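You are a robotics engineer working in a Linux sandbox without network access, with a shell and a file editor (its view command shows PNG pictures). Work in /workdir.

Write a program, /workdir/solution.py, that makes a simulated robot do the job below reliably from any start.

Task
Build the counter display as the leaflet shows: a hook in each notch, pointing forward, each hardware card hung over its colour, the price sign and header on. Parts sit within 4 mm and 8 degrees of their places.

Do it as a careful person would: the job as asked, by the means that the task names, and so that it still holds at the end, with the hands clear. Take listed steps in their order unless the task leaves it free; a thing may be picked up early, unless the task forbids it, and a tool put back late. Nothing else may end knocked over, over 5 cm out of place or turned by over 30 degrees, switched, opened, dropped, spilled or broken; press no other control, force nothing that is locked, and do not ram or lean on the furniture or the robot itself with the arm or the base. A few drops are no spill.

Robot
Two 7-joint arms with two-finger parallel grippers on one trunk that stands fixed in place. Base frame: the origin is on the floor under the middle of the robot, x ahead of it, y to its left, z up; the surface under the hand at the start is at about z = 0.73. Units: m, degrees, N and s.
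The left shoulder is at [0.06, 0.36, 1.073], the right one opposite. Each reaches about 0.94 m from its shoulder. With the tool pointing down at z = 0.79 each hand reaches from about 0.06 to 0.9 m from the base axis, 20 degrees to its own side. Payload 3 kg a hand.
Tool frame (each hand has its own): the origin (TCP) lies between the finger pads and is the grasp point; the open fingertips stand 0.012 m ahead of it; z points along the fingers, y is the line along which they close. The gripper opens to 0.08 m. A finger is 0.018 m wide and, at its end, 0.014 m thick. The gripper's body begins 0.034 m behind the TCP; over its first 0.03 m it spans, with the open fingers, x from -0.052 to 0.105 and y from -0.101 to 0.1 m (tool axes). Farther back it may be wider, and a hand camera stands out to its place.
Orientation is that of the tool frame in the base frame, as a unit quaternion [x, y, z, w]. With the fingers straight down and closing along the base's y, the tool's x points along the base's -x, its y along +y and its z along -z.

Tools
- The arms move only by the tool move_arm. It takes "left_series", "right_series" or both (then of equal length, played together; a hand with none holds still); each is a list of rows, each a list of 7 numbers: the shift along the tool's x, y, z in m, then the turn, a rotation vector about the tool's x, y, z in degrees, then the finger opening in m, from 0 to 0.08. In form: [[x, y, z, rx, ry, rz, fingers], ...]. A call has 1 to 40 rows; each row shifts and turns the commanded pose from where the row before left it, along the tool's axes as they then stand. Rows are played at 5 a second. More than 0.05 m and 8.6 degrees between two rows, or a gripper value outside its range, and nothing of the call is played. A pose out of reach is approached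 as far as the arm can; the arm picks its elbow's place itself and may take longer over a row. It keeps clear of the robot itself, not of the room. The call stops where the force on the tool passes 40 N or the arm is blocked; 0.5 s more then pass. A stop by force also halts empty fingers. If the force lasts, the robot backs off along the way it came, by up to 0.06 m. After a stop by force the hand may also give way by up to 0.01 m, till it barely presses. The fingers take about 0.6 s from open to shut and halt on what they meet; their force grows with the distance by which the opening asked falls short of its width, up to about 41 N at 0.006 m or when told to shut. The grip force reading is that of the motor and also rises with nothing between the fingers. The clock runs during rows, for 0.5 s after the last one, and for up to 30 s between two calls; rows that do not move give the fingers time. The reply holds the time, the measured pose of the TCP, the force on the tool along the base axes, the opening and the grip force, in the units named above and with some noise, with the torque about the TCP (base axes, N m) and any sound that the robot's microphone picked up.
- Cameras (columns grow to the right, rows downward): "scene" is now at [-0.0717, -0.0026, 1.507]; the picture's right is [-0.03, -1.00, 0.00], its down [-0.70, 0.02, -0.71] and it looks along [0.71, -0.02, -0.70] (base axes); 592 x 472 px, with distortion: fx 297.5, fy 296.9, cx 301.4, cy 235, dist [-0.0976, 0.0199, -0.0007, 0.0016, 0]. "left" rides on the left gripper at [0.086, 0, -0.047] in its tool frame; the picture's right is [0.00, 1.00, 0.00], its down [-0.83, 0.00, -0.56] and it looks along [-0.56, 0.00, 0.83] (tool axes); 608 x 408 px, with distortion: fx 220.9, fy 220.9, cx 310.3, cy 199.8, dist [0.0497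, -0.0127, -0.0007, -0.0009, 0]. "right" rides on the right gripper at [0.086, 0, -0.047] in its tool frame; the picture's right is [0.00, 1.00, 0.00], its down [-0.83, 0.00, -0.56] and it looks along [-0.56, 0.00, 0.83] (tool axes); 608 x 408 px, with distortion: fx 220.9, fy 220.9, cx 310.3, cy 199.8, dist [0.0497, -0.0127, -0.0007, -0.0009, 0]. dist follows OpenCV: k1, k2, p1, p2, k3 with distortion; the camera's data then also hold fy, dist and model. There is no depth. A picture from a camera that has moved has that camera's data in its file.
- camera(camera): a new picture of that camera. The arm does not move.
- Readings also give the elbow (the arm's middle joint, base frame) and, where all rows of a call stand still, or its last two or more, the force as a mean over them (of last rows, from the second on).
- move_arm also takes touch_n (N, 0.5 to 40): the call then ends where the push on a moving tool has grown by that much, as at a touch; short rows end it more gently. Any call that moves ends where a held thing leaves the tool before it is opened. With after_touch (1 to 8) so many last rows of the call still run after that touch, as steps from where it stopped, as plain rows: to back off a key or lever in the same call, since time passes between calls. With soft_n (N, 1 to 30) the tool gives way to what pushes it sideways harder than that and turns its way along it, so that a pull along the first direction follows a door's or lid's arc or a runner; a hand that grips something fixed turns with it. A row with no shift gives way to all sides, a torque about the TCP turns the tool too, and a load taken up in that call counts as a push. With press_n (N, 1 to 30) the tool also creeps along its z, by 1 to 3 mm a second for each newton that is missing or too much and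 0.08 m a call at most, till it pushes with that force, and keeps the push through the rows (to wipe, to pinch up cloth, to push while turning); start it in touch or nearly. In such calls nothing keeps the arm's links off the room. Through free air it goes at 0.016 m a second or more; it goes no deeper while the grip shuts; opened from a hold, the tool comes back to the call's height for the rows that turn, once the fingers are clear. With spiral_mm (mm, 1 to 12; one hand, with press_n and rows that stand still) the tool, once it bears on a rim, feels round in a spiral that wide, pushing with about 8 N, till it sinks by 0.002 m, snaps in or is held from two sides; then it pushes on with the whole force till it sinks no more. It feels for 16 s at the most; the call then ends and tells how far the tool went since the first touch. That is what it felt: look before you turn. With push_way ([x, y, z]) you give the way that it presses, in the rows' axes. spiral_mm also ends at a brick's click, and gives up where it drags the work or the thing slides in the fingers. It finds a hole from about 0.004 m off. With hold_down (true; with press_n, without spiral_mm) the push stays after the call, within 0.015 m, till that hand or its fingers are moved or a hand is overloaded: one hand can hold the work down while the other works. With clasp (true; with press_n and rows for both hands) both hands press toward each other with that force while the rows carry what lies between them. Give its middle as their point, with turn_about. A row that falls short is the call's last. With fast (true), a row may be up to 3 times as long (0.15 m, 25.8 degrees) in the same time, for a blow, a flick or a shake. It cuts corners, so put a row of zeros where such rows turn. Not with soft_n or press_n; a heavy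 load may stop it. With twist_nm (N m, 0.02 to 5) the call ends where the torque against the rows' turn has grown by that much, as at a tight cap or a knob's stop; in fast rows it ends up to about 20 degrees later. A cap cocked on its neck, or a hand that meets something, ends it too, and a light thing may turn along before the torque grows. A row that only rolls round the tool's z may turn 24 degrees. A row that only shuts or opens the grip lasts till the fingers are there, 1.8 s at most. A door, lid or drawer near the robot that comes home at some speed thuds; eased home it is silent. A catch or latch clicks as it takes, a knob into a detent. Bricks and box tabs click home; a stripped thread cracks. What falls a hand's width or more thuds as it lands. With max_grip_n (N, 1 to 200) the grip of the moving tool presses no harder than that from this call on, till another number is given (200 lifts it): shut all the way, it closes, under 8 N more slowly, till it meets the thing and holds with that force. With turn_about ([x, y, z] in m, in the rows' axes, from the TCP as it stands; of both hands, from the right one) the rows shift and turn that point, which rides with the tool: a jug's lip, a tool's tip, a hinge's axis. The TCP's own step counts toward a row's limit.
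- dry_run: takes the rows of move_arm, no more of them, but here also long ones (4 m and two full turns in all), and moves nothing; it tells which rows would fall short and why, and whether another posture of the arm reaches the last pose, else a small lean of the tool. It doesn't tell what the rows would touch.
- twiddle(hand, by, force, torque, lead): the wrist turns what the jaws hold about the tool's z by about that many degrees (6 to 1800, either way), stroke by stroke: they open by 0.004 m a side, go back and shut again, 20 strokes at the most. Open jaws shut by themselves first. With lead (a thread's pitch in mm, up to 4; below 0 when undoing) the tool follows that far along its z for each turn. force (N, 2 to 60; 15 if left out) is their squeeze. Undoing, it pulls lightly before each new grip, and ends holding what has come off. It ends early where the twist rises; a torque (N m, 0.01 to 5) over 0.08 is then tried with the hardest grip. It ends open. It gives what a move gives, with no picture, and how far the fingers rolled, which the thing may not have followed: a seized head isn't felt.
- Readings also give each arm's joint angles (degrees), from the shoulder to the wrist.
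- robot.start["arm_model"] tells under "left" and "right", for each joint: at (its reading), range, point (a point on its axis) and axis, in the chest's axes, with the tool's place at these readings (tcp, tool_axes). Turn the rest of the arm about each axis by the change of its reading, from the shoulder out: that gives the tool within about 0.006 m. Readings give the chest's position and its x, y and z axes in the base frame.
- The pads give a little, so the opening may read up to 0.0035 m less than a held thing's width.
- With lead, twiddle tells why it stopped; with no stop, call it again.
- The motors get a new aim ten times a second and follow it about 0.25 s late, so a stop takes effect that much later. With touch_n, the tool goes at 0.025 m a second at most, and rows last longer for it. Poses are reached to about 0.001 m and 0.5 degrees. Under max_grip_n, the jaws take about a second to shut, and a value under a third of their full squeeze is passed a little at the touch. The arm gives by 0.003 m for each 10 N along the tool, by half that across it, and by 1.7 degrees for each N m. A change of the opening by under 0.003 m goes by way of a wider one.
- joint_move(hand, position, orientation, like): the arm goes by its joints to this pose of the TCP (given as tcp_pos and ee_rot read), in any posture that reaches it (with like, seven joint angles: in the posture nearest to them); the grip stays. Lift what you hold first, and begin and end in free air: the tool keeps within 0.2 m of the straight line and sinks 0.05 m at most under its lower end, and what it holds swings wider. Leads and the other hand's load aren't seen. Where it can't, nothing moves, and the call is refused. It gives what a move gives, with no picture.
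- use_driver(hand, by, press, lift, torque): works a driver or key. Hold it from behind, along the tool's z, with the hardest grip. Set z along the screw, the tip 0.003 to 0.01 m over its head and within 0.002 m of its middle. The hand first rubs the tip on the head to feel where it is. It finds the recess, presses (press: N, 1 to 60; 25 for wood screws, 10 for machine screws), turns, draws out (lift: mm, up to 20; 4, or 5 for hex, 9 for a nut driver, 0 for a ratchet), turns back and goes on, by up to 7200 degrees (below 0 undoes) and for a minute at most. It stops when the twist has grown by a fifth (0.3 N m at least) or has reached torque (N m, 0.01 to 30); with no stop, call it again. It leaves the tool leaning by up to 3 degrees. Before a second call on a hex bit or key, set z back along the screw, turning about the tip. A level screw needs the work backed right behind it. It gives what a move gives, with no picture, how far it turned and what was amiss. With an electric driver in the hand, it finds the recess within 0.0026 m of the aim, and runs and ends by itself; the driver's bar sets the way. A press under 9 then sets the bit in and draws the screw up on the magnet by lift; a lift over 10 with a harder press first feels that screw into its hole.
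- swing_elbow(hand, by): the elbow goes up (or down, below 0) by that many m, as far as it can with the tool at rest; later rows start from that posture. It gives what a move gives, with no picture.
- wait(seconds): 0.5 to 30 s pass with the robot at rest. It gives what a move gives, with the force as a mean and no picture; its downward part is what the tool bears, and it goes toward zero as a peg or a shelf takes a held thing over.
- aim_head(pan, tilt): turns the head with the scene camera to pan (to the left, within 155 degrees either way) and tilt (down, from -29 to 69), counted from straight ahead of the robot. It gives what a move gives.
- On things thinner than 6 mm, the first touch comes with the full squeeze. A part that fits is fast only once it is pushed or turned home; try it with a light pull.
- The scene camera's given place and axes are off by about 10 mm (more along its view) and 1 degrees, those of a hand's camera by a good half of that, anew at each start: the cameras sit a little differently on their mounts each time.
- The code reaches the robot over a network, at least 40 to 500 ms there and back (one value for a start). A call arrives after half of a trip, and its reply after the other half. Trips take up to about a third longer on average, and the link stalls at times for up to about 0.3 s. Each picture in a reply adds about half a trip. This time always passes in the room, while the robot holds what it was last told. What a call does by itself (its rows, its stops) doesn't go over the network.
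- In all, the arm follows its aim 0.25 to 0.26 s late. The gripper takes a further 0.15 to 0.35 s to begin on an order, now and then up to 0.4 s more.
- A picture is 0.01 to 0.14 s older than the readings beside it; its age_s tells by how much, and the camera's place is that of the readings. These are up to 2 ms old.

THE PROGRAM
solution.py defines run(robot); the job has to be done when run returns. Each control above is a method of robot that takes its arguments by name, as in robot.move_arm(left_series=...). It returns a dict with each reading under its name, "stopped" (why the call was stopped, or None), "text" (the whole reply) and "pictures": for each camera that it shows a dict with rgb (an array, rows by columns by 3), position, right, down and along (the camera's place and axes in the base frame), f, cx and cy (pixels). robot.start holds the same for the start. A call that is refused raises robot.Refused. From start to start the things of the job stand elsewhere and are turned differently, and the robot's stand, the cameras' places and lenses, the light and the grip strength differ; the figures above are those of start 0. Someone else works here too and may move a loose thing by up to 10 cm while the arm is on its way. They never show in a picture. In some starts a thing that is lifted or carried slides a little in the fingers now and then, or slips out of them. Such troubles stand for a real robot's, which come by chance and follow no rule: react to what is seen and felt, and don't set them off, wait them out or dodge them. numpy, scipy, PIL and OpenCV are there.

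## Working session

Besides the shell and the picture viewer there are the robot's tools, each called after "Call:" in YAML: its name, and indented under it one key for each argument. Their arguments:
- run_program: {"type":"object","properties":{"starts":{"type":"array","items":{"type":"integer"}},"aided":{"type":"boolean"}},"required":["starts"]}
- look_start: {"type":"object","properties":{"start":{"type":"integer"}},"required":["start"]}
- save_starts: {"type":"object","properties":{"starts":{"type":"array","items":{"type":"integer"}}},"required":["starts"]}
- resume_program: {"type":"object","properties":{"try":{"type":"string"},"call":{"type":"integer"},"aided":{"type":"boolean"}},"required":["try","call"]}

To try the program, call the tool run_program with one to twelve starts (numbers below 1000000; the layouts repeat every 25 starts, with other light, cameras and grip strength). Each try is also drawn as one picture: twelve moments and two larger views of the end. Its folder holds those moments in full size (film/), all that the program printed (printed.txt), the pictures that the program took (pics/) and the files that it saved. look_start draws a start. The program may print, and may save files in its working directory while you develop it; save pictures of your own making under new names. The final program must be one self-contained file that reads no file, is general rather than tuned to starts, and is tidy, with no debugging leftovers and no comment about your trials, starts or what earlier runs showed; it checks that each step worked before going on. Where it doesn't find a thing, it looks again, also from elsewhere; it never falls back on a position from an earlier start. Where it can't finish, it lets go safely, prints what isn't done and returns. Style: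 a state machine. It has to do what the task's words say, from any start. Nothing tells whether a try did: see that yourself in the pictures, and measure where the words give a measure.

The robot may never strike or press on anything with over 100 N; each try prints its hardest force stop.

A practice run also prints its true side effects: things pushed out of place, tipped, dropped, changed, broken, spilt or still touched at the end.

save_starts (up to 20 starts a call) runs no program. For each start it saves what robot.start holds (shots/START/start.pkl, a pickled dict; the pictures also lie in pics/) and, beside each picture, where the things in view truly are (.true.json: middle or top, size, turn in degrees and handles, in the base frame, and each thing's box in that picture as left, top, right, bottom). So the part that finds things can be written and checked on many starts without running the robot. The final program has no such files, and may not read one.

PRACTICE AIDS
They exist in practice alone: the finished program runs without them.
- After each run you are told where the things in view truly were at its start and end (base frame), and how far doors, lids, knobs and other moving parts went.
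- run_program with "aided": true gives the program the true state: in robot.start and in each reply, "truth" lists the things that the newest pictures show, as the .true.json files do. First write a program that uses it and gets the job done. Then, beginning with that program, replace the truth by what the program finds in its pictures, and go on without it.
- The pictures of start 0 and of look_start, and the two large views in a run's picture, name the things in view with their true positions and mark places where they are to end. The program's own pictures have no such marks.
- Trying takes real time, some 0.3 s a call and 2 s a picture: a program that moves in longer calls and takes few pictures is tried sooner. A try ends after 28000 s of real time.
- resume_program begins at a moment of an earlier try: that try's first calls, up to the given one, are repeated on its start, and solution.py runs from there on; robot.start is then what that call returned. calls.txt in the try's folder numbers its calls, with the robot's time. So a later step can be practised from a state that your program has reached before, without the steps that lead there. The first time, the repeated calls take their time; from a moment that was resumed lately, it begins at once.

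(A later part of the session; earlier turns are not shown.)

Call:
run_program:
  starts: [107,115,117,119,120,121,122,124]
  aided: true

```text
start 107: the program ran to its end; ended at 984 s after 614 calls; force stops 0; side effects: none; picture: runs/023_start107/film.png
truly, at the start (base frame, m): display post middle [0.825, 0.21, 0.835], turned -90.0 degrees; display post middle [0.825, 0.29, 0.835], turned -90.0 degrees; display crossbar middle [0.665, -0.03, 0.76], turned -90.0 degrees; display hook middle [0.941, 0.295, 0.742], turned 40.0 degrees; display hook middle [0.715, 0.371, 0.752], turned 46.0 degrees; display hook middle [0.663, 0.224, 0.752], turned -173.0 degrees; display hook middle [0.618, 0.263, 0.752], turned -173.0 degrees; red hardware card middle [0.885, -0.27, 0.747], turned 156.0 degrees; yellow hardware card middle [0.746, -0.325, 0.749], turned -111.0 degrees; blue hardware card middle [0.659, -0.304, 0.747], turned -2.0 degrees; green hardware card middle [0.878, -0.405, 0.747], turned -123.0 degrees; price sign middle [0.625, -0.33, 0.761], turned -90.0 degrees; header sign middle [0.563, -0.203, 0.773], turned -86.0 degrees; counter display board middle [0.725, -0.03, 0.746], turned -90.0 degrees; display plinth middle [0.787, -0.03, 0.766], turned -90.0 degrees
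truly, at the end (base frame, m): display post middle [0.81, -0.18, 0.851], turned -90.0 degrees; display post middle [0.81, 0.12, 0.851], turned -90.0 degrees; display crossbar middle [0.81, -0.03, 0.918], turned 90.0 degrees; display hook middle [0.781, 0.004, 0.917], turned -90.0 degrees; display hook middle [0.781, -0.065, 0.918], turned -90.0 degrees; display hook middle [0.781, -0.132, 0.917], turned -90.0 degrees; red hardware card middle [0.885, -0.27, 0.747], turned 156.0 degrees; yellow hardware card middle [0.746, -0.325, 0.749], turned -111.0 degrees; blue hardware card middle [0.659, -0.304, 0.747], turned -2.0 degrees; green hardware card middle [0.878, -0.405, 0.747], turned -123.0 degrees; price sign middle [0.748, -0.031, 0.777], turned -90.0 degrees; header sign middle [0.563, -0.203, 0.773], turned -86.0 degrees
56 -103  178]
  search #476 t=734
  survey #476 t=734
    search hook 14 views none lost 
  board [725.4 -30.  740.7] crossbar[ 84  -1 180]; header[-162 -173   33]; post[  84 -151  112]; post[ 84 150 116]; price sign[24 -1 37]; red card[ 160 -240    8]; yellow card[  21 -295   11]; blue card[ -66 -274    7]; green card[ 153 -375    7]; hook[ 56  33 178]; hook[ 56 -35 179]; hooklost; hook[  56 -102  178]
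  search #507 t=787
  survey #507 t=787
    search hook 14 views none lost 
  board [725.4 -30.  740.7] crossbar[ 84  -1 180]; header[-162 -173   33]; post[  84 -151  112]; post[ 84 150 116]; price sign[23 -1 36]; red card[ 160 -240    8]; yellow card[  21 -295   11]; blue card[ -66 -274    7]; green card[ 153 -375    7]; hook[ 56  33 178]; hook[ 56 -35 178]; hooklost; hook[  56 -102  177]
NO ERRAND for hook over red
  survey #539 t=841
    search hook 14 views none lost 
  board [725.4 -30.  740.7] crossbar[ 84  -1 180]; header[-162 -173   33]; post[  84 -151  112]; post[ 84 150 116]; price sign[24 -1 36]; red card[ 160 -240    8]; yellow card[  21 -295   10]; blue card[ -66 -274    8]; green card[ 153 -375    7]; hook[ 56  34 178]; hook[ 56 -35 179]; hooklost; hook[  56 -103  177]
NO ERRAND for hook over red
  survey #571 t=896
    search hook 14 views none lost 
  board [725.4 -30.  740.7] crossbar[ 84  -1 180]; header[-162 -173   33]; post[  84 -151  112]; post[ 84 150 116]; price sign[24 -1 37]; red card[ 160 -240    8]; yellow card[  21 -295   10]; blue card[ -66 -274    7]; green card[ 153 -375    7]; hook[ 56  33 178]; hook[ 56 -35 178]; hooklost; hook[  56 -102  177]
  inspect #603 t=953
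    follow #612 price sign 4v trust 2.6 g/a 2.7 a 2706 e 0.78/638 d 0.7 moved 1.6 1.8 err [-0.1  1.   1.6] (yaw -90.0 tilt 0)
    search hook 4 views none lost 
    gauge 4v seat [-1.  -0.2  0.2  0.   0.2  0. ] part-seat [ 0.2 -0.7  2.1 -0.8  0.8  0.2] d 0.7 err [-0.2  0.2  3. ] (yaw -90.0 tilt 0)
    gauge 4v seat [-0.6 -0.7  1.   0.1 -0.7  0. ] part-seat [-0.1  0.2 -0.2  1.5 -2.3 -0.2] d 0.4 err [-0.4 -0.5  1.1] (yaw -90.0 tilt 2)
    gauge 4v seat [-0.6 -0.7  1.2  0.1 -0.7  0. ] part-seat [ 0.3 -0.2  0.7  1.4  0.1 -0.3] d 0.4 err [-0.   0.   1.2] (yaw -90.0 tilt 0)
    gauge 4v seat [-0.6 -0.7  1.3  0.1 -0.7  0. ] part-seat [ 0.1  0.3  0.2  0.5 -1.  -0. ] d 0.4 err [-0.3 -0.5  1.8] (yaw -90.0 tilt 1)
  finish #612 t=976
Not done: hook over red, red card, yellow card, blue card, green card, header
end t=984 real 1444 cpu 136 mem 378 calls 614 pics 224 troubles 1

start 115: the program ran to its end; ended at 1556 s after 1007 calls; force stops 0; side effects: none; picture: runs/023_start115/film.png
truly, at the start (base frame, m): display post middle [0.825, 0.21, 0.835], turned -90.0 degrees; display post middle [0.825, 0.29, 0.835], turned -90.0 degrees; display crossbar middle [0.665, -0.03, 0.76], turned -90.0 degrees; display hook middle [0.762, 0.214, 0.752], turned 2.0 degrees; display hook middle [0.68, 0.49, 0.742], turned -129.0 degrees; display hook middle [0.693, 0.359, 0.752], turned -71.0 degrees; display hook middle [0.854, 0.335, 0.752], turned 112.0 degrees; red hardware card middle [0.759, -0.478, 0.747], turned -6.0 degrees; yellow hardware card middle [0.663, -0.266, 0.747], turned 1.0 degrees; blue hardware card middle [0.66, -0.407, 0.747], turned -1.0 degrees; green hardware card middle [0.867, -0.258, 0.747], turned 90.0 degrees; price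 sign middle [0.625, -0.33, 0.761], turned -90.0 degrees; header sign middle [0.61, 0.004, 0.773], turned -88.0 degrees; counter display board middle [0.725, -0.03, 0.746], turned -90.0 degrees; display plinth middle [0.787, -0.03, 0.766], turned -90.0 degrees
truly, at the end (base frame, m): display post middle [0.81, -0.18, 0.852], turned -90.0 degrees; display post middle [0.809, 0.12, 0.852], turned -90.0 degrees; display crossbar middle [0.809, -0.031, 0.918], turned -90.0 degrees; display hook middle [0.78, -0.066, 0.915], turned -90.0 degrees; display hook middle [0.78, -0.133, 0.915], turned -90.0 degrees; display hook middle [0.779, 0.071, 0.915], turned -90.0 degrees; display hook middle [0.78, 0.003, 0.915], turned -90.0 degrees; red hardware card middle [0.774, 0.071, 0.87], turned 90.0 degrees; yellow hardware card middle [0.773, 0.003, 0.869], turned 91.0 degrees; blue hardware card middle [0.772, -0.065, 0.869], turned 90.0 degrees; green hardware card middle [0.774, -0.133, 0.87], turned 92.0 degrees; price sign middle [0.748, -0.031, 0.777], turned -90.0 degrees; header sign middle [0.807, -0.031, 0.959], turned -90.0 degrees
 header (tilt 60 az 90 cam +0.9) real 2262 cpu 211
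  approach #966 t=1497
    follow #970 header 1v trust 3.0 g/a 4.0 a 4203 e 0.84/946 d 0.4 moved 0.6 0.2 err [ 0.7 -1.   1.3] (yaw -88.0 tilt 0)
    follow #972 header 2v trust 3.0 g/a 4.2 a 10480 e 0.84/1946 d 0.3 moved 0.3 0.1 err [ 0.8 -0.8  1.5] (yaw -88.0 tilt 0)
    hand #980 1v trust 3.3 g/a 3.4 a 7059 e 0.89/905 d 1.2 slid [ 1.7  0.  -0.3  0.1 -0.4  0.1] err [-0.3 -0.7  1.9] (yaw -88.0 tilt 0)
  carry #980 t=1516
    hand #984 1v trust 2.7 g/a 2.6 a 6997 e 0.81/909 d 1.3 slid [ 0.8  0.   0.2 -0.  -0.2  0.1] err [-0.1 -0.5  2.1] (yaw -90.0 tilt 0)
  watch #984 t=1521
    observer dist 237 elev 31 az -178 along-y 0.85
    hand #987 2v trust 2.1 g/a 1.8 a 19551 e 0.70/2066 d 1.0 slid [ 1.2 -0.6  0.3 -0.1 -0.2  0.2] err [-0.4 -0.2  1.3] (yaw -90.0 tilt 0)
    gauge 2v seat [-2.8 -0.3 -0.3  0.  -0.   0.1] part-seat [ 2.4  1.5 47.3  0.1  0.1  0. ] d 0.7 err [-0.4 -0.3  1.1] (yaw -90.0 tilt 0)
    hand #992 2v trust 2.2 g/a 2.1 a 18155 e 0.72/2006 d 1.0 slid [ 1.5 -0.  -0.1 -0.  -0.4  0. ] err [-0.   0.5  2.6] (yaw -90.0 tilt 0)
    gauge 2v seat [-1.7 -0.1 -0.1  0.  -0.   0.2] part-seat [-1.3 -0.  26.2  0.1  0.1  0. ] d 0.7 err [0.  0.2 2.1] (yaw -90.0 tilt 0)
    touch #996 short [ 1.2  0.6 21.1] F [0.3 0.8 1. ] [-14.   0.   0.]
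    hand #998 2v trust 2.3 g/a 2.8 a 16136 e 0.73/1924 d 1.0 slid [ 0.2 -0.  -0.   0.1 -0.2 -0. ] err [ 0.4 -0.1  1.8] (yaw -90.0 tilt 0)
    gauge 2v seat [-0.3  0.3  0.   0.  -0.   0.2] part-seat [-0.2  0.1  0.8 -0.1  0.   0.1] d 0.7 err [ 0.5 -0.2  1.9] (yaw -90.0 tilt 0)
  true_up #998 t=1538
  verify #1003 t=1549
    follow #1005 header 2v trust 1.4 g/a 3.0 a 14715 e 0.58/2000 d 0.7 moved 1.8 0.2 err [ 1.7 -0.6  1.9] (yaw -90.0 tilt 4)
    gauge 2v seat [-0.8 -0.7  0.7  0.  -0.   0.1] part-seat [-1.9 -0.4  0.8 -0.3 -3.1  0.1] d 0.4 err [ 1.3 -0.7  2.6] (yaw -90.0 tilt 4)
    follow #1005 red card 2v trust 1.2 g/a 1.2 a 1832 e 0.57/628 d 1.3 moved 0.9 0.9 err [ 0.2 -0.8  1.7] (yaw 90.0 tilt 2)
    follow #1005 yellow card 2v trust 2.2 g/a 2.0 a 1889 e 0.65/630 d 1.2 moved 1.3 1.0 err [ 0.6 -2.1  3.6] (yaw 91.0 tilt 2)
    follow #1005 blue card 2v trust 1.0 g/a 1.0 a 2070 e 0.56/649 d 1.2 moved 1.0 0.5 err [ 0.8 -1.7  3.3] (yaw 90.0 tilt 1)
    follow #1005 green card 2v trust 0.4 g/a 0.6 a 2156 e 0.52/617 d 1.2 moved 1.7 0.8 err [ 0.7 -1.2  3. ] (yaw 92.0 tilt 2)
  finish #1005 t=1549
The display is built.
end t=1556 real 2355 cpu 217 mem 378 calls 1007 pics 304 troubles 0

start 117: the program ran to its end; ended at 1329 s after 732 calls; force stops 0; side effects: none; picture: runs/023_start117/film.png
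truly, at the start (base frame, m): display post middle [0.825, 0.16, 0.835], turned -90.0 degrees; display post middle [0.825, 0.24, 0.835], turned -90.0 degrees; display crossbar middle [0.665, -0.08, 0.76], turned -90.0 degrees; display hook middle [0.715, 0.376, 0.752], turned 179.0 degrees; display hook middle [0.763, 0.361, 0.752], turned 156.0 degrees; display hook middle [0.855, 0.309, 0.752], turned -24.0 degrees; display hook middle [0.701, 0.171, 0.752], turned -2.0 degrees; red hardware card middle [0.539, -0.242, 0.742], turned -79.0 degrees; yellow hardware card middle [0.618, -0.468, 0.747], turned -149.0 degrees; blue hardware card middle [0.581, -0.359, 0.747], turned 5.0 degrees; green hardware card middle [0.851, -0.456, 0.747], turned 162.0 degrees; price sign middle [0.625, -0.38, 0.761], turned -90.0 degrees; header sign middle [0.568, 0.017, 0.773], turned 92.0 degrees; counter display board middle [0.725, -0.08, 0.746], turned -90.0 degrees; display plinth middle [0.787, -0.08, 0.766], turned -90.0 degrees
truly, at the end (base frame, m): display post middle [0.81, -0.23, 0.851], turned 0.0 degrees; display post middle [0.81, 0.07, 0.852], turned -90.0 degrees; display crossbar middle [0.809, -0.081, 0.918], turned -90.0 degrees; display hook middle [0.78, -0.115, 0.915], turned -90.0 degrees; display hook middle [0.78, -0.047, 0.915], turned -90.0 degrees; display hook middle [0.78, 0.021, 0.915], turned -90.0 degrees; display hook middle [0.78, -0.183, 0.915], turned -90.0 degrees; red hardware card middle [0.774, 0.021, 0.87], turned 88.0 degrees; yellow hardware card middle [0.775, -0.047, 0.87], turned 89.0 degrees; blue hardware card middle [0.773, -0.115, 0.87], turned 89.0 degrees; green hardware card middle [0.775, -0.183, 0.87], turned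 88.0 degrees; price sign middle [0.749, -0.08, 0.777], turned -90.0 degrees; header sign middle [0.808, -0.081, 0.959], turned 90.0 degrees
 d 1.2 slid [-1.1  0.   0.1  0.  -0.2  0. ] err [-0.2 -1.2  0.1] (yaw 92.0 tilt 0)
    hand #701 1v trust 3.2 g/a 3.8 a 6072 e 0.89/877 d 1.2 slid [ 0.1 -0.   0.  -0.  -0.  -0. ] err [-0.2 -1.2  0.2] (yaw 92.0 tilt 0)
  carry #701 t=1274
    hand #705 1v trust 2.6 g/a 2.4 a 6065 e 0.79/873 d 1.3 slid [-0.3  0.  -0.1 -0.   0.   0. ] err [-0.  -1.7  0.4] (yaw 90.0 tilt 0)
  watch #705 t=1280
    observer dist 236 elev 32 az 161 along-y 0.81
    hand #708 2v trust 2.4 g/a 2.6 a 17146 e 0.75/1969 d 1.0 slid [ 0.4  0.1  0.2 -0.  -0.2  0.1] err [ 0.1 -1.2  0.5] (yaw 90.0 tilt 0)
    gauge 2v seat [-1.3 -0.8 -0.5  0.  -0.   0.1] part-seat [ 0.5  0.2 47.7 -0.1 -0.1  0.3] d 0.7 err [ 0.1 -1.2  0.4] (yaw 90.0 tilt 0)
    hand #714 2v trust 2.5 g/a 2.8 a 15792 e 0.77/1901 d 1.0 slid [ 0.6 -0.  -0.1 -0.  -0.3 -0. ] err [ 0.1 -0.7  1.1] (yaw 90.0 tilt 0)
    gauge 2v seat [-1.3 -1.  -0.5  0.  -0.   0.3] part-seat [-0.4 -0.2 26.1 -0.2 -0.  -0.3] d 0.7 err [ 0.2 -0.9  0.6] (yaw 90.0 tilt 0)
    touch #718 short [ 1.1 -0.  20.8] F [0.  0.7 1.3] [-11.   3.  -5.]
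    hand #720 2v trust 2.5 g/a 3.0 a 14307 e 0.77/1835 d 1.0 slid [ 0.9 -0.  -0.1  0.  -0.1  0. ] err [-0.  -0.4  1. ] (yaw 90.0 tilt 0)
    gauge 2v seat [-0.3 -0.8 -0.2  0.  -0.   0.1] part-seat [ 0.4 -0.3  0.9 -0.1  0.1  0. ] d 0.7 err [-0.  -0.7  0.8] (yaw 90.0 tilt 0)
  true_up #720 t=1303
  verify #725 t=1316
    follow #727 header 2v trust 1.6 g/a 2.9 a 12864 e 0.63/1943 d 0.7 moved 2.5 0.2 err [ 0.4 -1.2  2. ] (yaw 90.0 tilt 4)
    gauge 2v seat [-1.1 -1.4  0.7  0.  -0.   0.2] part-seat [-1.6 -0.1  1.1  0.  -2.5 -0. ] d 0.4 err [ 0.2 -1.2  1.9] (yaw 90.0 tilt 4)
    follow #727 red card 2v trust 1.8 g/a 1.7 a 1976 e 0.58/650 d 1.3 moved 1.4 0.8 err [ 1.  -0.8  1.2] (yaw 88.0 tilt 2)
    follow #727 yellow card 2v trust 2.2 g/a 2.0 a 1796 e 0.65/616 d 1.3 moved 0.9 0.8 err [ 0.2 -0.9  1.1] (yaw 89.0 tilt 2)
    follow #727 blue card 2v trust 0.8 g/a 0.8 a 1773 e 0.57/614 d 1.2 moved 1.1 1.0 err [ 0.8 -1.2  1.4] (yaw 89.0 tilt 2)
    follow #727 green card 2v trust -0.0 g/a 0.4 a 1756 e 0.47/573 d 1.3 moved 0.7 0.7 err [ 0.2 -0.   1.4] (yaw 88.0 tilt 2)
    follow #727 green card 2v trust -0.0 g/a 0.4 a 1756 e 0.47/573 d 1.3 moved 0.7 0.7 err [ 0.2 -0.   1.4] (yaw 88.0 tilt 2)
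    follow #731 green card 3v trust 2.0 g/a 1.7 a 8046 e 0.62/1048 d 0.5 moved 0.7 0.5 err [ 0.2 -0.5  1.2] (yaw 88.0 tilt 2)
  finish #731 t=1325
The display is built.
end t=1329 real 1921 cpu 131 mem 378 calls 732 pics 223 troubles 0

start 119: the program ran to its end; ended at 1450 s after 841 calls; force stops 0; side effects: none; picture: runs/023_start119/film.png
truly, at the start (base frame, m): display post middle [0.825, 0.11, 0.835], turned -90.0 degrees; display post middle [0.825, 0.19, 0.835], turned -90.0 degrees; display crossbar middle [0.703, -0.16, 0.756], turned -89.0 degrees; display hook middle [0.593, 0.14, 0.752], turned -75.0 degrees; display hook middle [0.927, 0.208, 0.746], turned 94.0 degrees; display hook middle [0.745, 0.12, 0.752], turned -7.0 degrees; display hook middle [0.75, 0.266, 0.752], turned 5.0 degrees; red hardware card middle [0.6, -0.341, 0.747], turned 106.0 degrees; yellow hardware card middle [0.592, -0.476, 0.747], turned -143.0 degrees; blue hardware card middle [0.536, -0.361, 0.743], turned -162.0 degrees; green hardware card middle [0.738, -0.549, 0.747], turned -107.0 degrees; price sign middle [0.625, -0.43, 0.761], turned -90.0 degrees; header sign middle [0.6, -0.13, 0.773], turned -90.0 degrees; counter display board middle [0.725, -0.13, 0.746], turned -90.0 degrees
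truly, at the end (base frame, m): display post middle [0.809, -0.28, 0.852], turned -90.0 degrees; display post middle [0.809, 0.02, 0.852], turned -90.0 degrees; display crossbar middle [0.808, -0.131, 0.919], turned -90.0 degrees; display hook middle [0.779, -0.233, 0.915], turned -90.0 degrees; display hook middle [0.779, -0.028, 0.915], turned -90.0 degrees; display hook middle [0.779, -0.165, 0.915], turned -90.0 degrees; display hook middle [0.779, -0.097, 0.915], turned -90.0 degrees; red hardware card middle [0.773, -0.028, 0.869], turned 91.0 degrees; yellow hardware card middle [0.775, -0.097, 0.869], turned 90.0 degrees; blue hardware card middle [0.773, -0.165, 0.869], turned 90.0 degrees; green hardware card middle [0.774, -0.233, 0.869], turned 91.0 degrees; price sign middle [0.748, -0.13, 0.777], turned -90.0 degrees; header sign middle [0.546, -0.133, 0.749], turned -90.0 degrees
 -1.2] d 0.3 err [-1.9  1.1  1.6] (yaw 91.0 tilt 1)
  inspect #757 t=1286
    follow #768 price sign 4v trust 1.8 g/a 2.5 a 7315 e 0.67/786 d 0.6 moved 2.1 1.0 err [-1.9  0.2  1.2] (yaw -90.0 tilt 0)
    gauge 4v seat [-0.5 -0.3 -0.2 -0.   0.3  0.1] part-seat [-1.  -0.2  0.1 -0.4  0.3 -0.4] d 0.5 err [-2.1 -0.1  1. ] (yaw -90.0 tilt 0)
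    gauge 4v seat [ 3.5 -0.  -1.8  0.2 -6.8  0.7] part-seat [-3.5 -0.2  2.2  0.1  5.2  2.6] d 0.5 err [-0.7  0.1  4.6] (yaw 91.0 tilt 2)
    gauge 4v seat [ 3.8 -0.1 -2.1  1.7 -7.1  0.4] part-seat [-3.1 -1.6 -0.2 -2.3  6.9 -0.5] d 0.4 err [-1.8 -0.3  2. ] (yaw 90.0 tilt 2)
    gauge 4v seat [ 3.6 -0.5 -2.2  0.6 -6.9 -1.3] part-seat [-4.2 -0.8 -0.3 -3.6  6.   1.5] d 0.4 err [-1.2  0.2  1.7] (yaw 90.0 tilt 3)
    gauge 4v seat [ 4.9 -0.6 -3.1  1.3 -8.5  1.1] part-seat [-4.6 -0.4  0.8 -1.5  8.3 -0.4] d 0.4 err [-1.5  0.3  1.8] (yaw 91.0 tilt 1)
LEG header: header[-125    1   34] w6 right (tilt 30 az 89 cam +0.5) -> header (tilt 30 az 90 cam +0.5) real 1923 cpu 139
  approach #768 t=1308
    follow #773 header 1v trust -3.7 g/a -3.2 a 3669 e 0.24/857 d 5.0 moved 64.3 4.3 err [ 32.1 -56.1  31.9] (yaw -90.0 tilt 118)
    follow #775 header 2v trust -5.4 g/a -4.9 a 16394 e 0.06/2462 d 0.6 moved 1.9 0.8 err [53.6  6.1 25.6] (yaw -90.0 tilt 118)
    follow #777 header 3v trust -5.4 g/a -4.9 a 23576 e 0.07/3104 d 0.5 moved 1.5 0.6 err [53.2  5.8 25.9] (yaw -90.0 tilt 118)
    search header 3 views trust 1.4 g/a 1.6 a 37120 e 0.60/2910 d 0.3 [-179   -3    9] err [-0.4  0.8  1. ] (yaw -90.0 tilt 118)
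NO ERRAND for header
  survey #777 t=1327
  board [ 724.3 -129.6  741.2] crossbar[ 85  -1 179]; header[-179   -3    9]; post[  84 -150  113]; post[ 84 148 115]; price sign[22  0 37]; red card[ 47 101 133]; yellow card[ 49  33 131]; blue card[ 48 -34 131]; green card[  48 -102  131]; hook[ 54 -35 175]; hook[ 54  33 175]; hook[ 54 102 176]; hook[  54 -104  175]
NO ERRAND for header
  survey #810 t=1391
    follow #841 red card 14v trust 2.3 g/a 2.1 a 9253 e 0.64/1800 d 0.5 moved 1.5 0.2 err [-1.5 -0.2  3.3] (yaw 91.0 tilt 2)
  board [ 724.3 -129.6  741.2] crossbar[ 85  -1 179]; header[-179   -4    9]; post[  84 -150  113]; post[ 84 148 115]; price sign[23  0 37]; red card[ 47 102 131]; yellow card[ 50  33 130]; blue card[ 48 -34 131]; green card[  48 -102  131]; hook[ 54 -35 175]; hook[ 54  33 175]; hook[ 54 102 176]; hook[  54 -104  175]
  finish #841 t=1450
Not done: header
end t=1450 real 2090 cpu 154 mem 378 calls 841 pics 274 troubles 0

start 120: the program ran to its end; ended at 1486 s after 904 calls; force stops 0; side effects: show header on the floor; picture: runs/023_start120/film.png
truly, at the start (base frame, m): display post middle [0.825, 0.21, 0.835], turned -90.0 degrees; display post middle [0.825, 0.29, 0.835], turned -90.0 degrees; display crossbar middle [0.665, -0.03, 0.76], turned -90.0 degrees; display hook middle [0.603, 0.336, 0.752], turned -69.0 degrees; display hook middle [0.536, 0.057, 0.742], turned 13.0 degrees; display hook middle [0.875, 0.223, 0.752], turned 176.0 degrees; display hook middle [0.593, 0.26, 0.752], turned 66.0 degrees; red hardware card middle [0.629, -0.401, 0.747], turned -68.0 degrees; yellow hardware card middle [0.901, -0.403, 0.746], turned -51.0 degrees; blue hardware card middle [0.77, -0.252, 0.747],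 turned -26.0 degrees; green hardware card middle [0.68, -0.232, 0.747], turned 100.0 degrees; price sign middle [0.625, -0.33, 0.761], turned -90.0 degrees; header sign middle [0.569, -0.16, 0.773], turned 89.0 degrees; counter display board middle [0.725, -0.03, 0.746], turned -90.0 degrees; display plinth middle [0.787, -0.03, 0.766], turned -90.0 degrees
truly, at the end (base frame, m): display post middle [0.809, -0.18, 0.852], turned -90.0 degrees; display post middle [0.809, 0.12, 0.852], turned -90.0 degrees; display crossbar middle [0.808, -0.031, 0.919], turned -90.0 degrees; display hook middle [0.779, 0.003, 0.915], turned -90.0 degrees; display hook middle [0.779, -0.065, 0.915], turned -90.0 degrees; display hook middle [0.779, -0.132, 0.915], turned -90.0 degrees; display hook middle [0.779, 0.072, 0.915], turned -90.0 degrees; red hardware card middle [0.773, 0.072, 0.869], turned 91.0 degrees; yellow hardware card middle [0.773, 0.003, 0.869], turned 90.0 degrees; blue hardware card middle [0.774, -0.065, 0.869], turned 87.0 degrees; green hardware card middle [0.772, -0.132, 0.869], turned 90.0 degrees; price sign middle [0.748, -0.031, 0.777], turned -90.0 degrees; header sign middle [0.249, -0.18, 0.011], turned 69.0 degrees
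ader 1v trust -5.1 g/a -4.6 a 1940 e 0.07/274 d 4.0 moved 108.3 28.1 err [324.5 117.  813.3] (yaw 69.0 tilt 104)
    follow #734 header 2v trust -5.9 g/a -5.4 a 16615 e 0.07/1537 d 1.4 moved 0.4 2.8 err [319.7  21.1 763.4] (yaw 69.0 tilt 104)
    follow #736 header 3v trust -5.6 g/a -5.1 a 20915 e 0.05/1726 d 1.4 moved 47.8 26.5 err [317.5 -26.9 764.7] (yaw 69.0 tilt 104)
    search header 3 views none lost 
  search #736 t=1198
    search header 3 views none lost 
  search #743 t=1211
  survey #743 t=1211
    search header 14 views none lost 
  board [724.7 -29.8 741.3] crossbar[ 85  -1 179]; headerlost; post[  85 -151  112]; post[ 85 150 112]; price sign[22  0 38]; red card[ 47 102 131]; yellow card[ 47  33 131]; blue card[ 48 -34 131]; green card[  47 -102  130]; hook[  54 -102  175]; hook[ 54  33 175]; hook[ 54 -34 175]; hook[ 54 102 175]
  search #777 t=1269
  survey #777 t=1269
    search header 14 views none lost 
  board [724.7 -29.8 741.3] crossbar[ 85  -1 179]; headerlost; post[  85 -151  112]; post[ 85 150 112]; price sign[23 -1 37]; red card[ 47 102 131]; yellow card[ 47  33 131]; blue card[ 49 -34 131]; green card[  47 -101  131]; hook[  54 -102  175]; hook[ 54  33 175]; hook[ 54 -34 175]; hook[ 54 102 175]
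  search #808 t=1321
  survey #808 t=1321
    search header 14 views none lost 
  board [724.7 -29.8 741.3] crossbar[ 85  -1 179]; headerlost; post[  85 -151  112]; post[ 85 150 112]; price sign[23 -1 37]; red card[ 47 101 131]; yellow card[ 48  32 131]; blue card[ 49 -34 131]; green card[  47 -102  131]; hook[  54 -102  175]; hook[ 54  33 175]; hook[ 54 -34 175]; hook[ 54 102 175]
NO ERRAND for header
  survey #840 t=1375
    search header 14 views none lost 
  board [724.7 -29.8 741.3] crossbar[ 85  -1 179]; headerlost; post[  85 -151  112]; post[ 85 150 112]; price sign[23 -1 37]; red card[ 47 101 131]; yellow card[ 48  32 130]; blue card[ 49 -34 131]; green card[  47 -101  131]; hook[  54 -102  175]; hook[ 54  33 175]; hook[ 54 -34 175]; hook[ 54 102 175]
NO ERRAND for header
  survey #872 t=1429
    search header 14 views none lost 
  board [724.7 -29.8 741.3] crossbar[ 85  -1 179]; headerlost; post[  85 -151  112]; post[ 85 150 112]; price sign[23  0 38]; red card[ 47 101 130]; yellow card[ 47  32 130]; blue card[ 49 -34 131]; green card[  47 -102  131]; hook[  54 -102  175]; hook[ 54  33 175]; hook[ 54 -34 175]; hook[ 54 102 175]
  finish #904 t=1486
Not done: header
end t=1486 real 2174 cpu 178 mem 379 calls 904 pics 313 troubles 0

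start 121: the program ran to its end; ended at 1175 s after 805 calls; force stops 0; side effects: none; picture: runs/023_start121/film.png
truly, at the start (base frame, m): display post middle [0.825, 0.11, 0.835], turned -90.0 degrees; display post middle [0.825, 0.19, 0.835], turned -90.0 degrees; display crossbar middle [0.659, 0.012, 0.758], turned 86.0 degrees; display hook middle [0.628, 0.382, 0.742], turned 164.0 degrees; display hook middle [0.708, 0.249, 0.752], turned 59.0 degrees; display hook middle [0.801, 0.241, 0.752], turned 64.0 degrees; display hook middle [0.599, 0.165, 0.752], turned 167.0 degrees; red hardware card middle [0.878, -0.111, 0.747], turned -167.0 degrees; yellow hardware card middle [0.564, -0.331, 0.747], turned 76.0 degrees; blue hardware card middle [0.761, -0.364, 0.747], turned -24.0 degrees; green hardware card middle [0.674, -0.554, 0.747], turned 104.0 degrees; price sign middle [0.625, -0.43, 0.761], turned -90.0 degrees; header sign middle [0.6, -0.13, 0.773], turned -90.0 degrees; counter display board middle [0.725, -0.13, 0.746], turned -90.0 degrees; display plinth middle [0.787, -0.13, 0.766], turned -90.0 degrees
truly, at the end (base frame, m): display post middle [0.81, -0.28, 0.851], turned -90.0 degrees; display post middle [0.81, 0.02, 0.851], turned -90.0 degrees; display crossbar middle [0.809, -0.13, 0.918], turned 90.0 degrees; display hook middle [0.78, -0.164, 0.916], turned -90.0 degrees; display hook middle [0.78, -0.097, 0.916], turned -90.0 degrees; display hook middle [0.78, -0.029, 0.916], turned -90.0 degrees; display hook middle [0.78, -0.233, 0.916], turned -90.0 degrees; red hardware card middle [0.774, -0.029, 0.87], turned 89.0 degrees; yellow hardware card middle [0.774, -0.097, 0.87], turned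 90.0 degrees; blue hardware card middle [0.775, -0.164, 0.87], turned 89.0 degrees; green hardware card middle [0.775, -0.233, 0.87], turned 92.0 degrees; price sign middle [0.748, -0.129, 0.777], turned -90.0 degrees; header sign middle [0.808, -0.131, 0.959], turned -90.0 degrees
m +0.9) -> header (tilt 60 az 90 cam +0.9) real 1686 cpu 145
  approach #765 t=1117
    follow #768 header 1v trust 3.1 g/a 4.0 a 3590 e 0.88/651 d 0.4 moved 0.7 0.2 err [ 1.  -0.6  0.3] (yaw -90.0 tilt 0)
    follow #770 header 2v trust 3.2 g/a 4.2 a 9031 e 0.87/1377 d 0.3 moved 0.2 0.1 err [ 1.2 -0.5  0.3] (yaw -90.0 tilt 0)
    hand #778 1v trust 3.4 g/a 3.4 a 6798 e 0.91/697 d 1.1 slid [ 1.1  0.  -0.3 -0.  -0.4  0.1] err [ 0.5 -1.3  0.2] (yaw -90.0 tilt 0)
  carry #778 t=1136
    hand #781 1v trust 2.6 g/a 2.7 a 6803 e 0.80/694 d 1.2 slid [ 0.4  0.   0.1 -0.1 -0.4  0.1] err [ 0.5 -0.4  0.4] (yaw -90.0 tilt 0)
  watch #781 t=1139
    observer dist 236 elev 31 az 162 along-y 0.81
    hand #784 2v trust 2.0 g/a 2.9 a 19108 e 0.68/1731 d 1.0 slid [ 0.4  0.  -0.2  0.  -0.4  0.1] err [ 0.4 -0.6  0.5] (yaw -90.0 tilt 0)
    gauge 2v seat [-0.7  0.6  0.1  0.  -0.  -0.7] part-seat [ 0.1 -0.5 48.  -0.2 -0.   0.7] d 0.7 err [ 0.4 -0.6  1.1] (yaw -90.0 tilt 0)
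    hand #790 2v trust 2.1 g/a 2.7 a 18104 e 0.70/1803 d 1.0 slid [ 0.5  0.   0.1  0.1 -0.3 -0. ] err [ 0.6 -0.4  0.4] (yaw -91.0 tilt 0)
    gauge 2v seat [-2.2 -0.2 -0.5  0.  -0.   0.1] part-seat [ 2.9  0.6 25.6 -0.4  0.  -1.3] d 0.7 err [ 0.7 -0.3  0. ] (yaw -91.0 tilt 0)
    touch #794 short [ 0.8 -0.3 21. ] F [-0.1  0.1  0.3] [-8. -2.  4.]
    hand #796 2v trust 2.3 g/a 3.1 a 16406 e 0.73/1729 d 1.0 slid [ 0.2 -0.  -0.3 -0.1  0.1 -0. ] err [ 0.4 -0.3  0.6] (yaw -90.0 tilt 0)
    gauge 2v seat [-0.5  0.4 -0.1  0.  -0.  -0.4] part-seat [-1.1 -1.   0.8 -0.1 -0.1  0.7] d 0.7 err [ 0.4 -0.3  0.6] (yaw -90.0 tilt 0)
  true_up #796 t=1157
  verify #801 t=1168
    follow #803 header 2v trust 2.1 g/a 2.8 a 14084 e 0.70/2019 d 0.6 moved 2.9 1.5 err [ 1.4 -0.7  2.3] (yaw -90.0 tilt 3)
    gauge 2v seat [-0.2  0.1  0.6  0.  -0.  -0.3] part-seat [-1.4 -1.2  1.3 -0.2 -3.4  0.5] d 0.3 err [ 1.4 -0.7  1.9] (yaw -90.0 tilt 3)
    follow #803 red card 2v trust 1.6 g/a 1.6 a 2098 e 0.57/666 d 1.3 moved 1.1 0.4 err [ 0.9 -0.6  1.5] (yaw 89.0 tilt 2)
    follow #803 yellow card 2v trust 2.3 g/a 2.1 a 1878 e 0.65/623 d 1.3 moved 1.1 1.1 err [ 0.7 -1.   0.7] (yaw 90.0 tilt 2)
    follow #803 blue card 2v trust 1.3 g/a 1.5 a 1802 e 0.51/610 d 1.3 moved 1.2 1.2 err [ 1.4 -0.9  1.5] (yaw 89.0 tilt 2)
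    follow #803 green card 2v trust 0.9 g/a 1.1 a 1639 e 0.51/559 d 1.3 moved 1.0 0.6 err [0.6 0.2 1.3] (yaw 92.0 tilt 2)
  finish #803 t=1168
The display is built.
end t=1174 real 1794 cpu 150 mem 378 calls 805 pics 242 troubles 2

start 122: the program ran to its end; ended at 1238 s after 810 calls; force stops 0; side effects: none; picture: runs/023_start122/film.png
truly, at the start (base frame, m): display post middle [0.825, 0.11, 0.835], turned -90.0 degrees; display post middle [0.825, 0.19, 0.835], turned -90.0 degrees; display crossbar middle [0.665, -0.13, 0.76], turned -90.0 degrees; display hook middle [0.644, 0.081, 0.752], turned -117.0 degrees; display hook middle [0.66, 0.136, 0.752], turned 95.0 degrees; display hook middle [0.811, 0.303, 0.752], turned -116.0 degrees; display hook middle [0.705, 0.309, 0.752], turned 105.0 degrees; red hardware card middle [0.68, -0.443, 0.752], turned 103.0 degrees; yellow hardware card middle [0.763, -0.389, 0.747], turned 21.0 degrees; blue hardware card middle [0.887, -0.328, 0.747], turned 127.0 degrees; green hardware card middle [0.642, -0.337, 0.747], turned 122.0 degrees; price sign middle [0.625, -0.43, 0.761], turned -90.0 degrees; header sign middle [0.6, -0.13, 0.773], turned -90.0 degrees; counter display board middle [0.725, -0.13, 0.746], turned -90.0 degrees; display plinth middle [0.787, -0.13, 0.766], turned -90.0 degrees
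truly, at the end (base frame, m): display post middle [0.809, -0.28, 0.851], turned 0.0 degrees; display post middle [0.809, 0.02, 0.852], turned -90.0 degrees; display crossbar middle [0.809, -0.13, 0.918], turned -90.0 degrees; display hook middle [0.78, -0.233, 0.915], turned -90.0 degrees; display hook middle [0.779, -0.029, 0.915], turned -90.0 degrees; display hook middle [0.78, -0.096, 0.915], turned -90.0 degrees; display hook middle [0.78, -0.165, 0.915], turned -90.0 degrees; red hardware card middle [0.774, -0.029, 0.87], turned 89.0 degrees; yellow hardware card middle [0.774, -0.096, 0.87], turned 91.0 degrees; blue hardware card middle [0.775, -0.164, 0.87], turned 88.0 degrees; green hardware card middle [0.774, -0.233, 0.87], turned 88.0 degrees; price sign middle [0.748, -0.131, 0.777], turned -90.0 degrees; header sign middle [0.807, -0.131, 0.959], turned -90.0 degrees
ilt 30 az 90 cam -0.5) -> header (tilt 30 az 90 cam -0.5) real 1836 cpu 170
  approach #768 t=1181
    follow #772 header 1v trust 3.1 g/a 4.9 a 7871 e 0.87/442 d 0.4 moved 0.9 0.3 err [ 0.8 -1.2  1. ] (yaw -90.0 tilt 0)
    follow #774 header 2v trust 2.4 g/a 4.6 a 24555 e 0.76/772 d 0.3 moved 1.2 0.1 err [ 0.5 -0.   1. ] (yaw -90.0 tilt 0)
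    hand #782 1v trust 2.7 g/a 2.8 a 7558 e 0.88/171 d 1.1 slid [ 0.6  0.  -0.3  0.1  0.   0. ] err [0.1 0.4 1.2] (yaw -90.0 tilt 0)
  carry #782 t=1200
    hand #786 1v trust 2.6 g/a 2.8 a 7429 e 0.84/171 d 1.1 slid [0.5 0.  0.1 0.1 0.  0.1] err [-0.3  0.5  1.9] (yaw -90.0 tilt 0)
  watch #786 t=1204
    observer dist 240 elev 16 az 161 along-y 0.91
    hand #789 2v trust 2.4 g/a 1.9 a 21319 e 0.76/1221 d 1.0 slid [ 0.5 -0.1 -0.  -0.   0.1  0.1] err [-0.2  0.4  1.8] (yaw -90.0 tilt 0)
    gauge 2v seat [-2.  -0.3 -0.4 -0.  -0.   0.3] part-seat [ 1.2  0.1 48.   0.   0.1 -0.6] d 0.7 err [-0.2  0.4  1.8] (yaw -90.0 tilt 0)
    hand #795 2v trust 1.9 g/a 2.6 a 21052 e 0.66/1348 d 1.0 slid [ 0.4 -0.   0.5  0.  -0.2  0. ] err [-0.4  1.   1.1] (yaw -90.0 tilt 1)
    gauge 2v seat [-1.7 -0.2 -0.8 -0.  -0.   0.3] part-seat [-0.4 -0.3 25.5 -0.5  0.1 -0. ] d 0.7 err [-0.5  1.1  0.8] (yaw -90.0 tilt 1)
    touch #799 short [ 0.4  0.2 20.6] F [-0.9  0.5  0.5] [-1.  2. -3.]
    hand #801 2v trust 1.8 g/a 2.9 a 19254 e 0.66/1295 d 1.0 slid [-0.2  0.  -0.4  0.1  0.1  0.1] err [0.3 0.6 1.5] (yaw -90.0 tilt 0)
    gauge 2v seat [-1.7 -0.2 -0.2 -0.  -0.   0.6] part-seat [ 0.5  0.2  0.6  0.1 -0.4 -0.2] d 0.7 err [0.4 0.6 1.5] (yaw -90.0 tilt 0)
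  true_up #801 t=1221
  verify #806 t=1232
    follow #808 header 2v trust 1.3 g/a 2.9 a 21274 e 0.57/1502 d 0.7 moved 2.2 0.7 err [ 1.3 -0.9  2.5] (yaw -90.0 tilt 4)
    gauge 2v seat [-1.9 -0.6 -0.  -0.  -0.   0.1] part-seat [-0.9 -0.6  1.2  0.1  0.4 -0.1] d 0.6 err [ 0.8 -0.5  2.4] (yaw -90.0 tilt 4)
    follow #808 red card 2v trust 1.7 g/a 2.4 a 4121 e 0.56/794 d 1.3 moved 1.5 1.1 err [-1.1 -0.   1.2] (yaw 89.0 tilt 1)
    follow #808 yellow card 2v trust 2.1 g/a 2.2 a 3307 e 0.62/775 d 1.2 moved 2.7 0.5 err [-0.6 -0.9  0.4] (yaw 91.0 tilt 1)
    follow #808 blue card 2v trust 1.0 g/a 1.2 a 3447 e 0.52/811 d 1.2 moved 0.4 0.7 err [-0.8  0.3  1.8] (yaw 88.0 tilt 2)
    follow #808 green card 2v trust 1.3 g/a 1.2 a 4236 e 0.57/739 d 1.0 moved 1.0 1.0 err [0.6 0.4 1.3] (yaw 88.0 tilt 2)
  finish #808 t=1232
The display is built.
end t=1238 real 1931 cpu 174 mem 375 calls 810 pics 251 troubles 2

start 124: the program ran to its end; ended at 1040 s after 689 calls; force stops 0; side effects: none; picture: runs/023_start124/film.png
truly, at the start (base frame, m): display post middle [0.825, 0.21, 0.835], turned -90.0 degrees; display post middle [0.825, 0.29, 0.835], turned -90.0 degrees; display crossbar middle [0.665, -0.03, 0.76], turned -90.0 degrees; display hook middle [0.885, 0.352, 0.752], turned -165.0 degrees; display hook middle [0.675, 0.405, 0.752], turned -140.0 degrees; display hook middle [0.812, 0.168, 0.752], turned -98.0 degrees; display hook middle [0.708, 0.167, 0.752], turned -178.0 degrees; red hardware card middle [0.562, -0.354, 0.747], turned 4.0 degrees; yellow hardware card middle [0.76, -0.385, 0.747], turned -30.0 degrees; blue hardware card middle [0.829, -0.484, 0.743], turned 73.0 degrees; green hardware card middle [0.546, -0.255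, 0.744], turned 11.0 degrees; price sign middle [0.625, -0.33, 0.761], turned -90.0 degrees; header sign middle [0.6, -0.03, 0.773], turned -90.0 degrees; counter display board middle [0.725, -0.03, 0.746], turned -90.0 degrees; display plinth middle [0.787, -0.03, 0.766], turned -90.0 degrees
truly, at the end (base frame, m): display post middle [0.81, -0.18, 0.852], turned -90.0 degrees; display post middle [0.809, 0.12, 0.852], turned -90.0 degrees; display crossbar middle [0.809, -0.031, 0.918], turned -90.0 degrees; display hook middle [0.78, 0.003, 0.915], turned -90.0 degrees; display hook middle [0.78, -0.064, 0.915], turned -90.0 degrees; display hook middle [0.78, 0.071, 0.915], turned -90.0 degrees; display hook middle [0.78, -0.132, 0.915], turned -90.0 degrees; red hardware card middle [0.773, 0.071, 0.869], turned 90.0 degrees; yellow hardware card middle [0.774, 0.002, 0.87], turned 92.0 degrees; blue hardware card middle [0.775, -0.064, 0.87], turned 92.0 degrees; green hardware card middle [0.774, -0.132, 0.87], turned 89.0 degrees; price sign middle [0.748, -0.031, 0.777], turned -90.0 degrees; header sign middle [0.807, -0.031, 0.959], turned -90.0 degrees
w6 right (tilt 45 az 90 cam -0.7) -> header (tilt 45 az 90 cam -0.7) real 1451 cpu 131
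  approach #648 t=983
    follow #651 header 1v trust 2.8 g/a 4.7 a 5431 e 0.85/341 d 0.5 moved 1.4 0.2 err [0.5 1.3 1.1] (yaw -90.0 tilt 0)
    follow #653 header 2v trust 3.0 g/a 4.5 a 15166 e 0.86/658 d 0.4 moved 0.4 0.1 err [0.6 1.1 1.4] (yaw -90.0 tilt 0)
    hand #661 1v trust 3.2 g/a 3.5 a 18882 e 0.91/298 d 1.8 slid [-0.6 -0.  -0.2  0.1  0.1  0.1] err [-0.1  1.5  0.8] (yaw -90.0 tilt 0)
  carry #661 t=1000
    hand #665 1v trust 2.4 g/a 2.1 a 18904 e 0.90/296 d 1.8 slid [-0.9 -0.  -0.7  0.   0.4  0.1] err [-0.2  1.6  1.3] (yaw -90.0 tilt 0)
  watch #665 t=1005
    observer dist 237 elev 31 az 179 along-y 0.85
    hand #668 2v trust 2.0 g/a 2.2 a 30066 e 0.68/1395 d 1.2 slid [-0.5  0.3 -0.4 -0.  -0.1  0.1] err [-0.6  0.7  1.6] (yaw -90.0 tilt 0)
    gauge 2v seat [-0.9  0.5 -0.2  0.  -0.  -0.1] part-seat [ 0.9 -0.2 48.4  0.2  0.   0.2] d 0.8 err [-0.6  0.5  1.8] (yaw -90.0 tilt 0)
    hand #674 2v trust 2.0 g/a 2.3 a 28670 e 0.69/1335 d 1.2 slid [ 0.1  0.   0.2 -0.   0.1 -0. ] err [0.6 0.7 1.1] (yaw -90.0 tilt 0)
    gauge 2v seat [-0.5  0.9 -0.1  0.  -0.  -0.4] part-seat [-0.3 -0.5 25.8 -0.1 -0.   0.2] d 0.8 err [0.6 0.5 1.3] (yaw -90.0 tilt 0)
    touch #678 short [ 0.4  0.5 21.2] F [-0.1 -0.4  0.8] [0. 0. 6.]
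    hand #680 2v trust 2.3 g/a 2.4 a 27590 e 0.74/1253 d 1.3 slid [-0.   0.   0.  -0.   0.1  0. ] err [0.3 0.5 1.3] (yaw -90.0 tilt 0)
    gauge 2v seat [ 0.3  0.4 -0.1  0.  -0.  -0.1] part-seat [-0.4  0.9  1.  -0.1 -0.3 -0.3] d 0.9 err [0.3 0.5 1.5] (yaw -90.0 tilt 0)
  true_up #680 t=1022
  verify #685 t=1033
    follow #687 header 2v trust 2.2 g/a 3.3 a 14705 e 0.73/1414 d 0.6 moved 1.8 1.3 err [1.2 1.5 1.8] (yaw -90.0 tilt 4)
    gauge 2v seat [-0.2  0.9  0.4  0.  -0.  -0.2] part-seat [-2.  -0.9  1.2 -0.1 -3.3  0.3] d 0.5 err [1.2 1.2 2.1] (yaw -90.0 tilt 4)
    follow #687 red card 2v trust 0.9 g/a 1.0 a 1451 e 0.56/459 d 1.5 moved 0.8 0.6 err [0.4 0.2 2.8] (yaw 90.0 tilt 2)
    follow #687 yellow card 2v trust 2.0 g/a 1.6 a 1437 e 0.68/492 d 1.4 moved 0.8 0.8 err [-1.4  0.7  0.7] (yaw 92.0 tilt 2)
    follow #687 blue card 2v trust 1.2 g/a 1.4 a 1947 e 0.51/672 d 1.2 moved 0.5 0.9 err [-0.  -0.3  1. ] (yaw 92.0 tilt 2)
    follow #687 green card 2v trust 1.4 g/a 1.3 a 3366 e 0.56/803 d 1.3 moved 1.2 1.2 err [-0.7  1.5  1.6] (yaw 89.0 tilt 2)
  finish #687 t=1033
The display is built.
end t=1040 real 1567 cpu 136 mem 378 calls 689 pics 219 troubles 1
```

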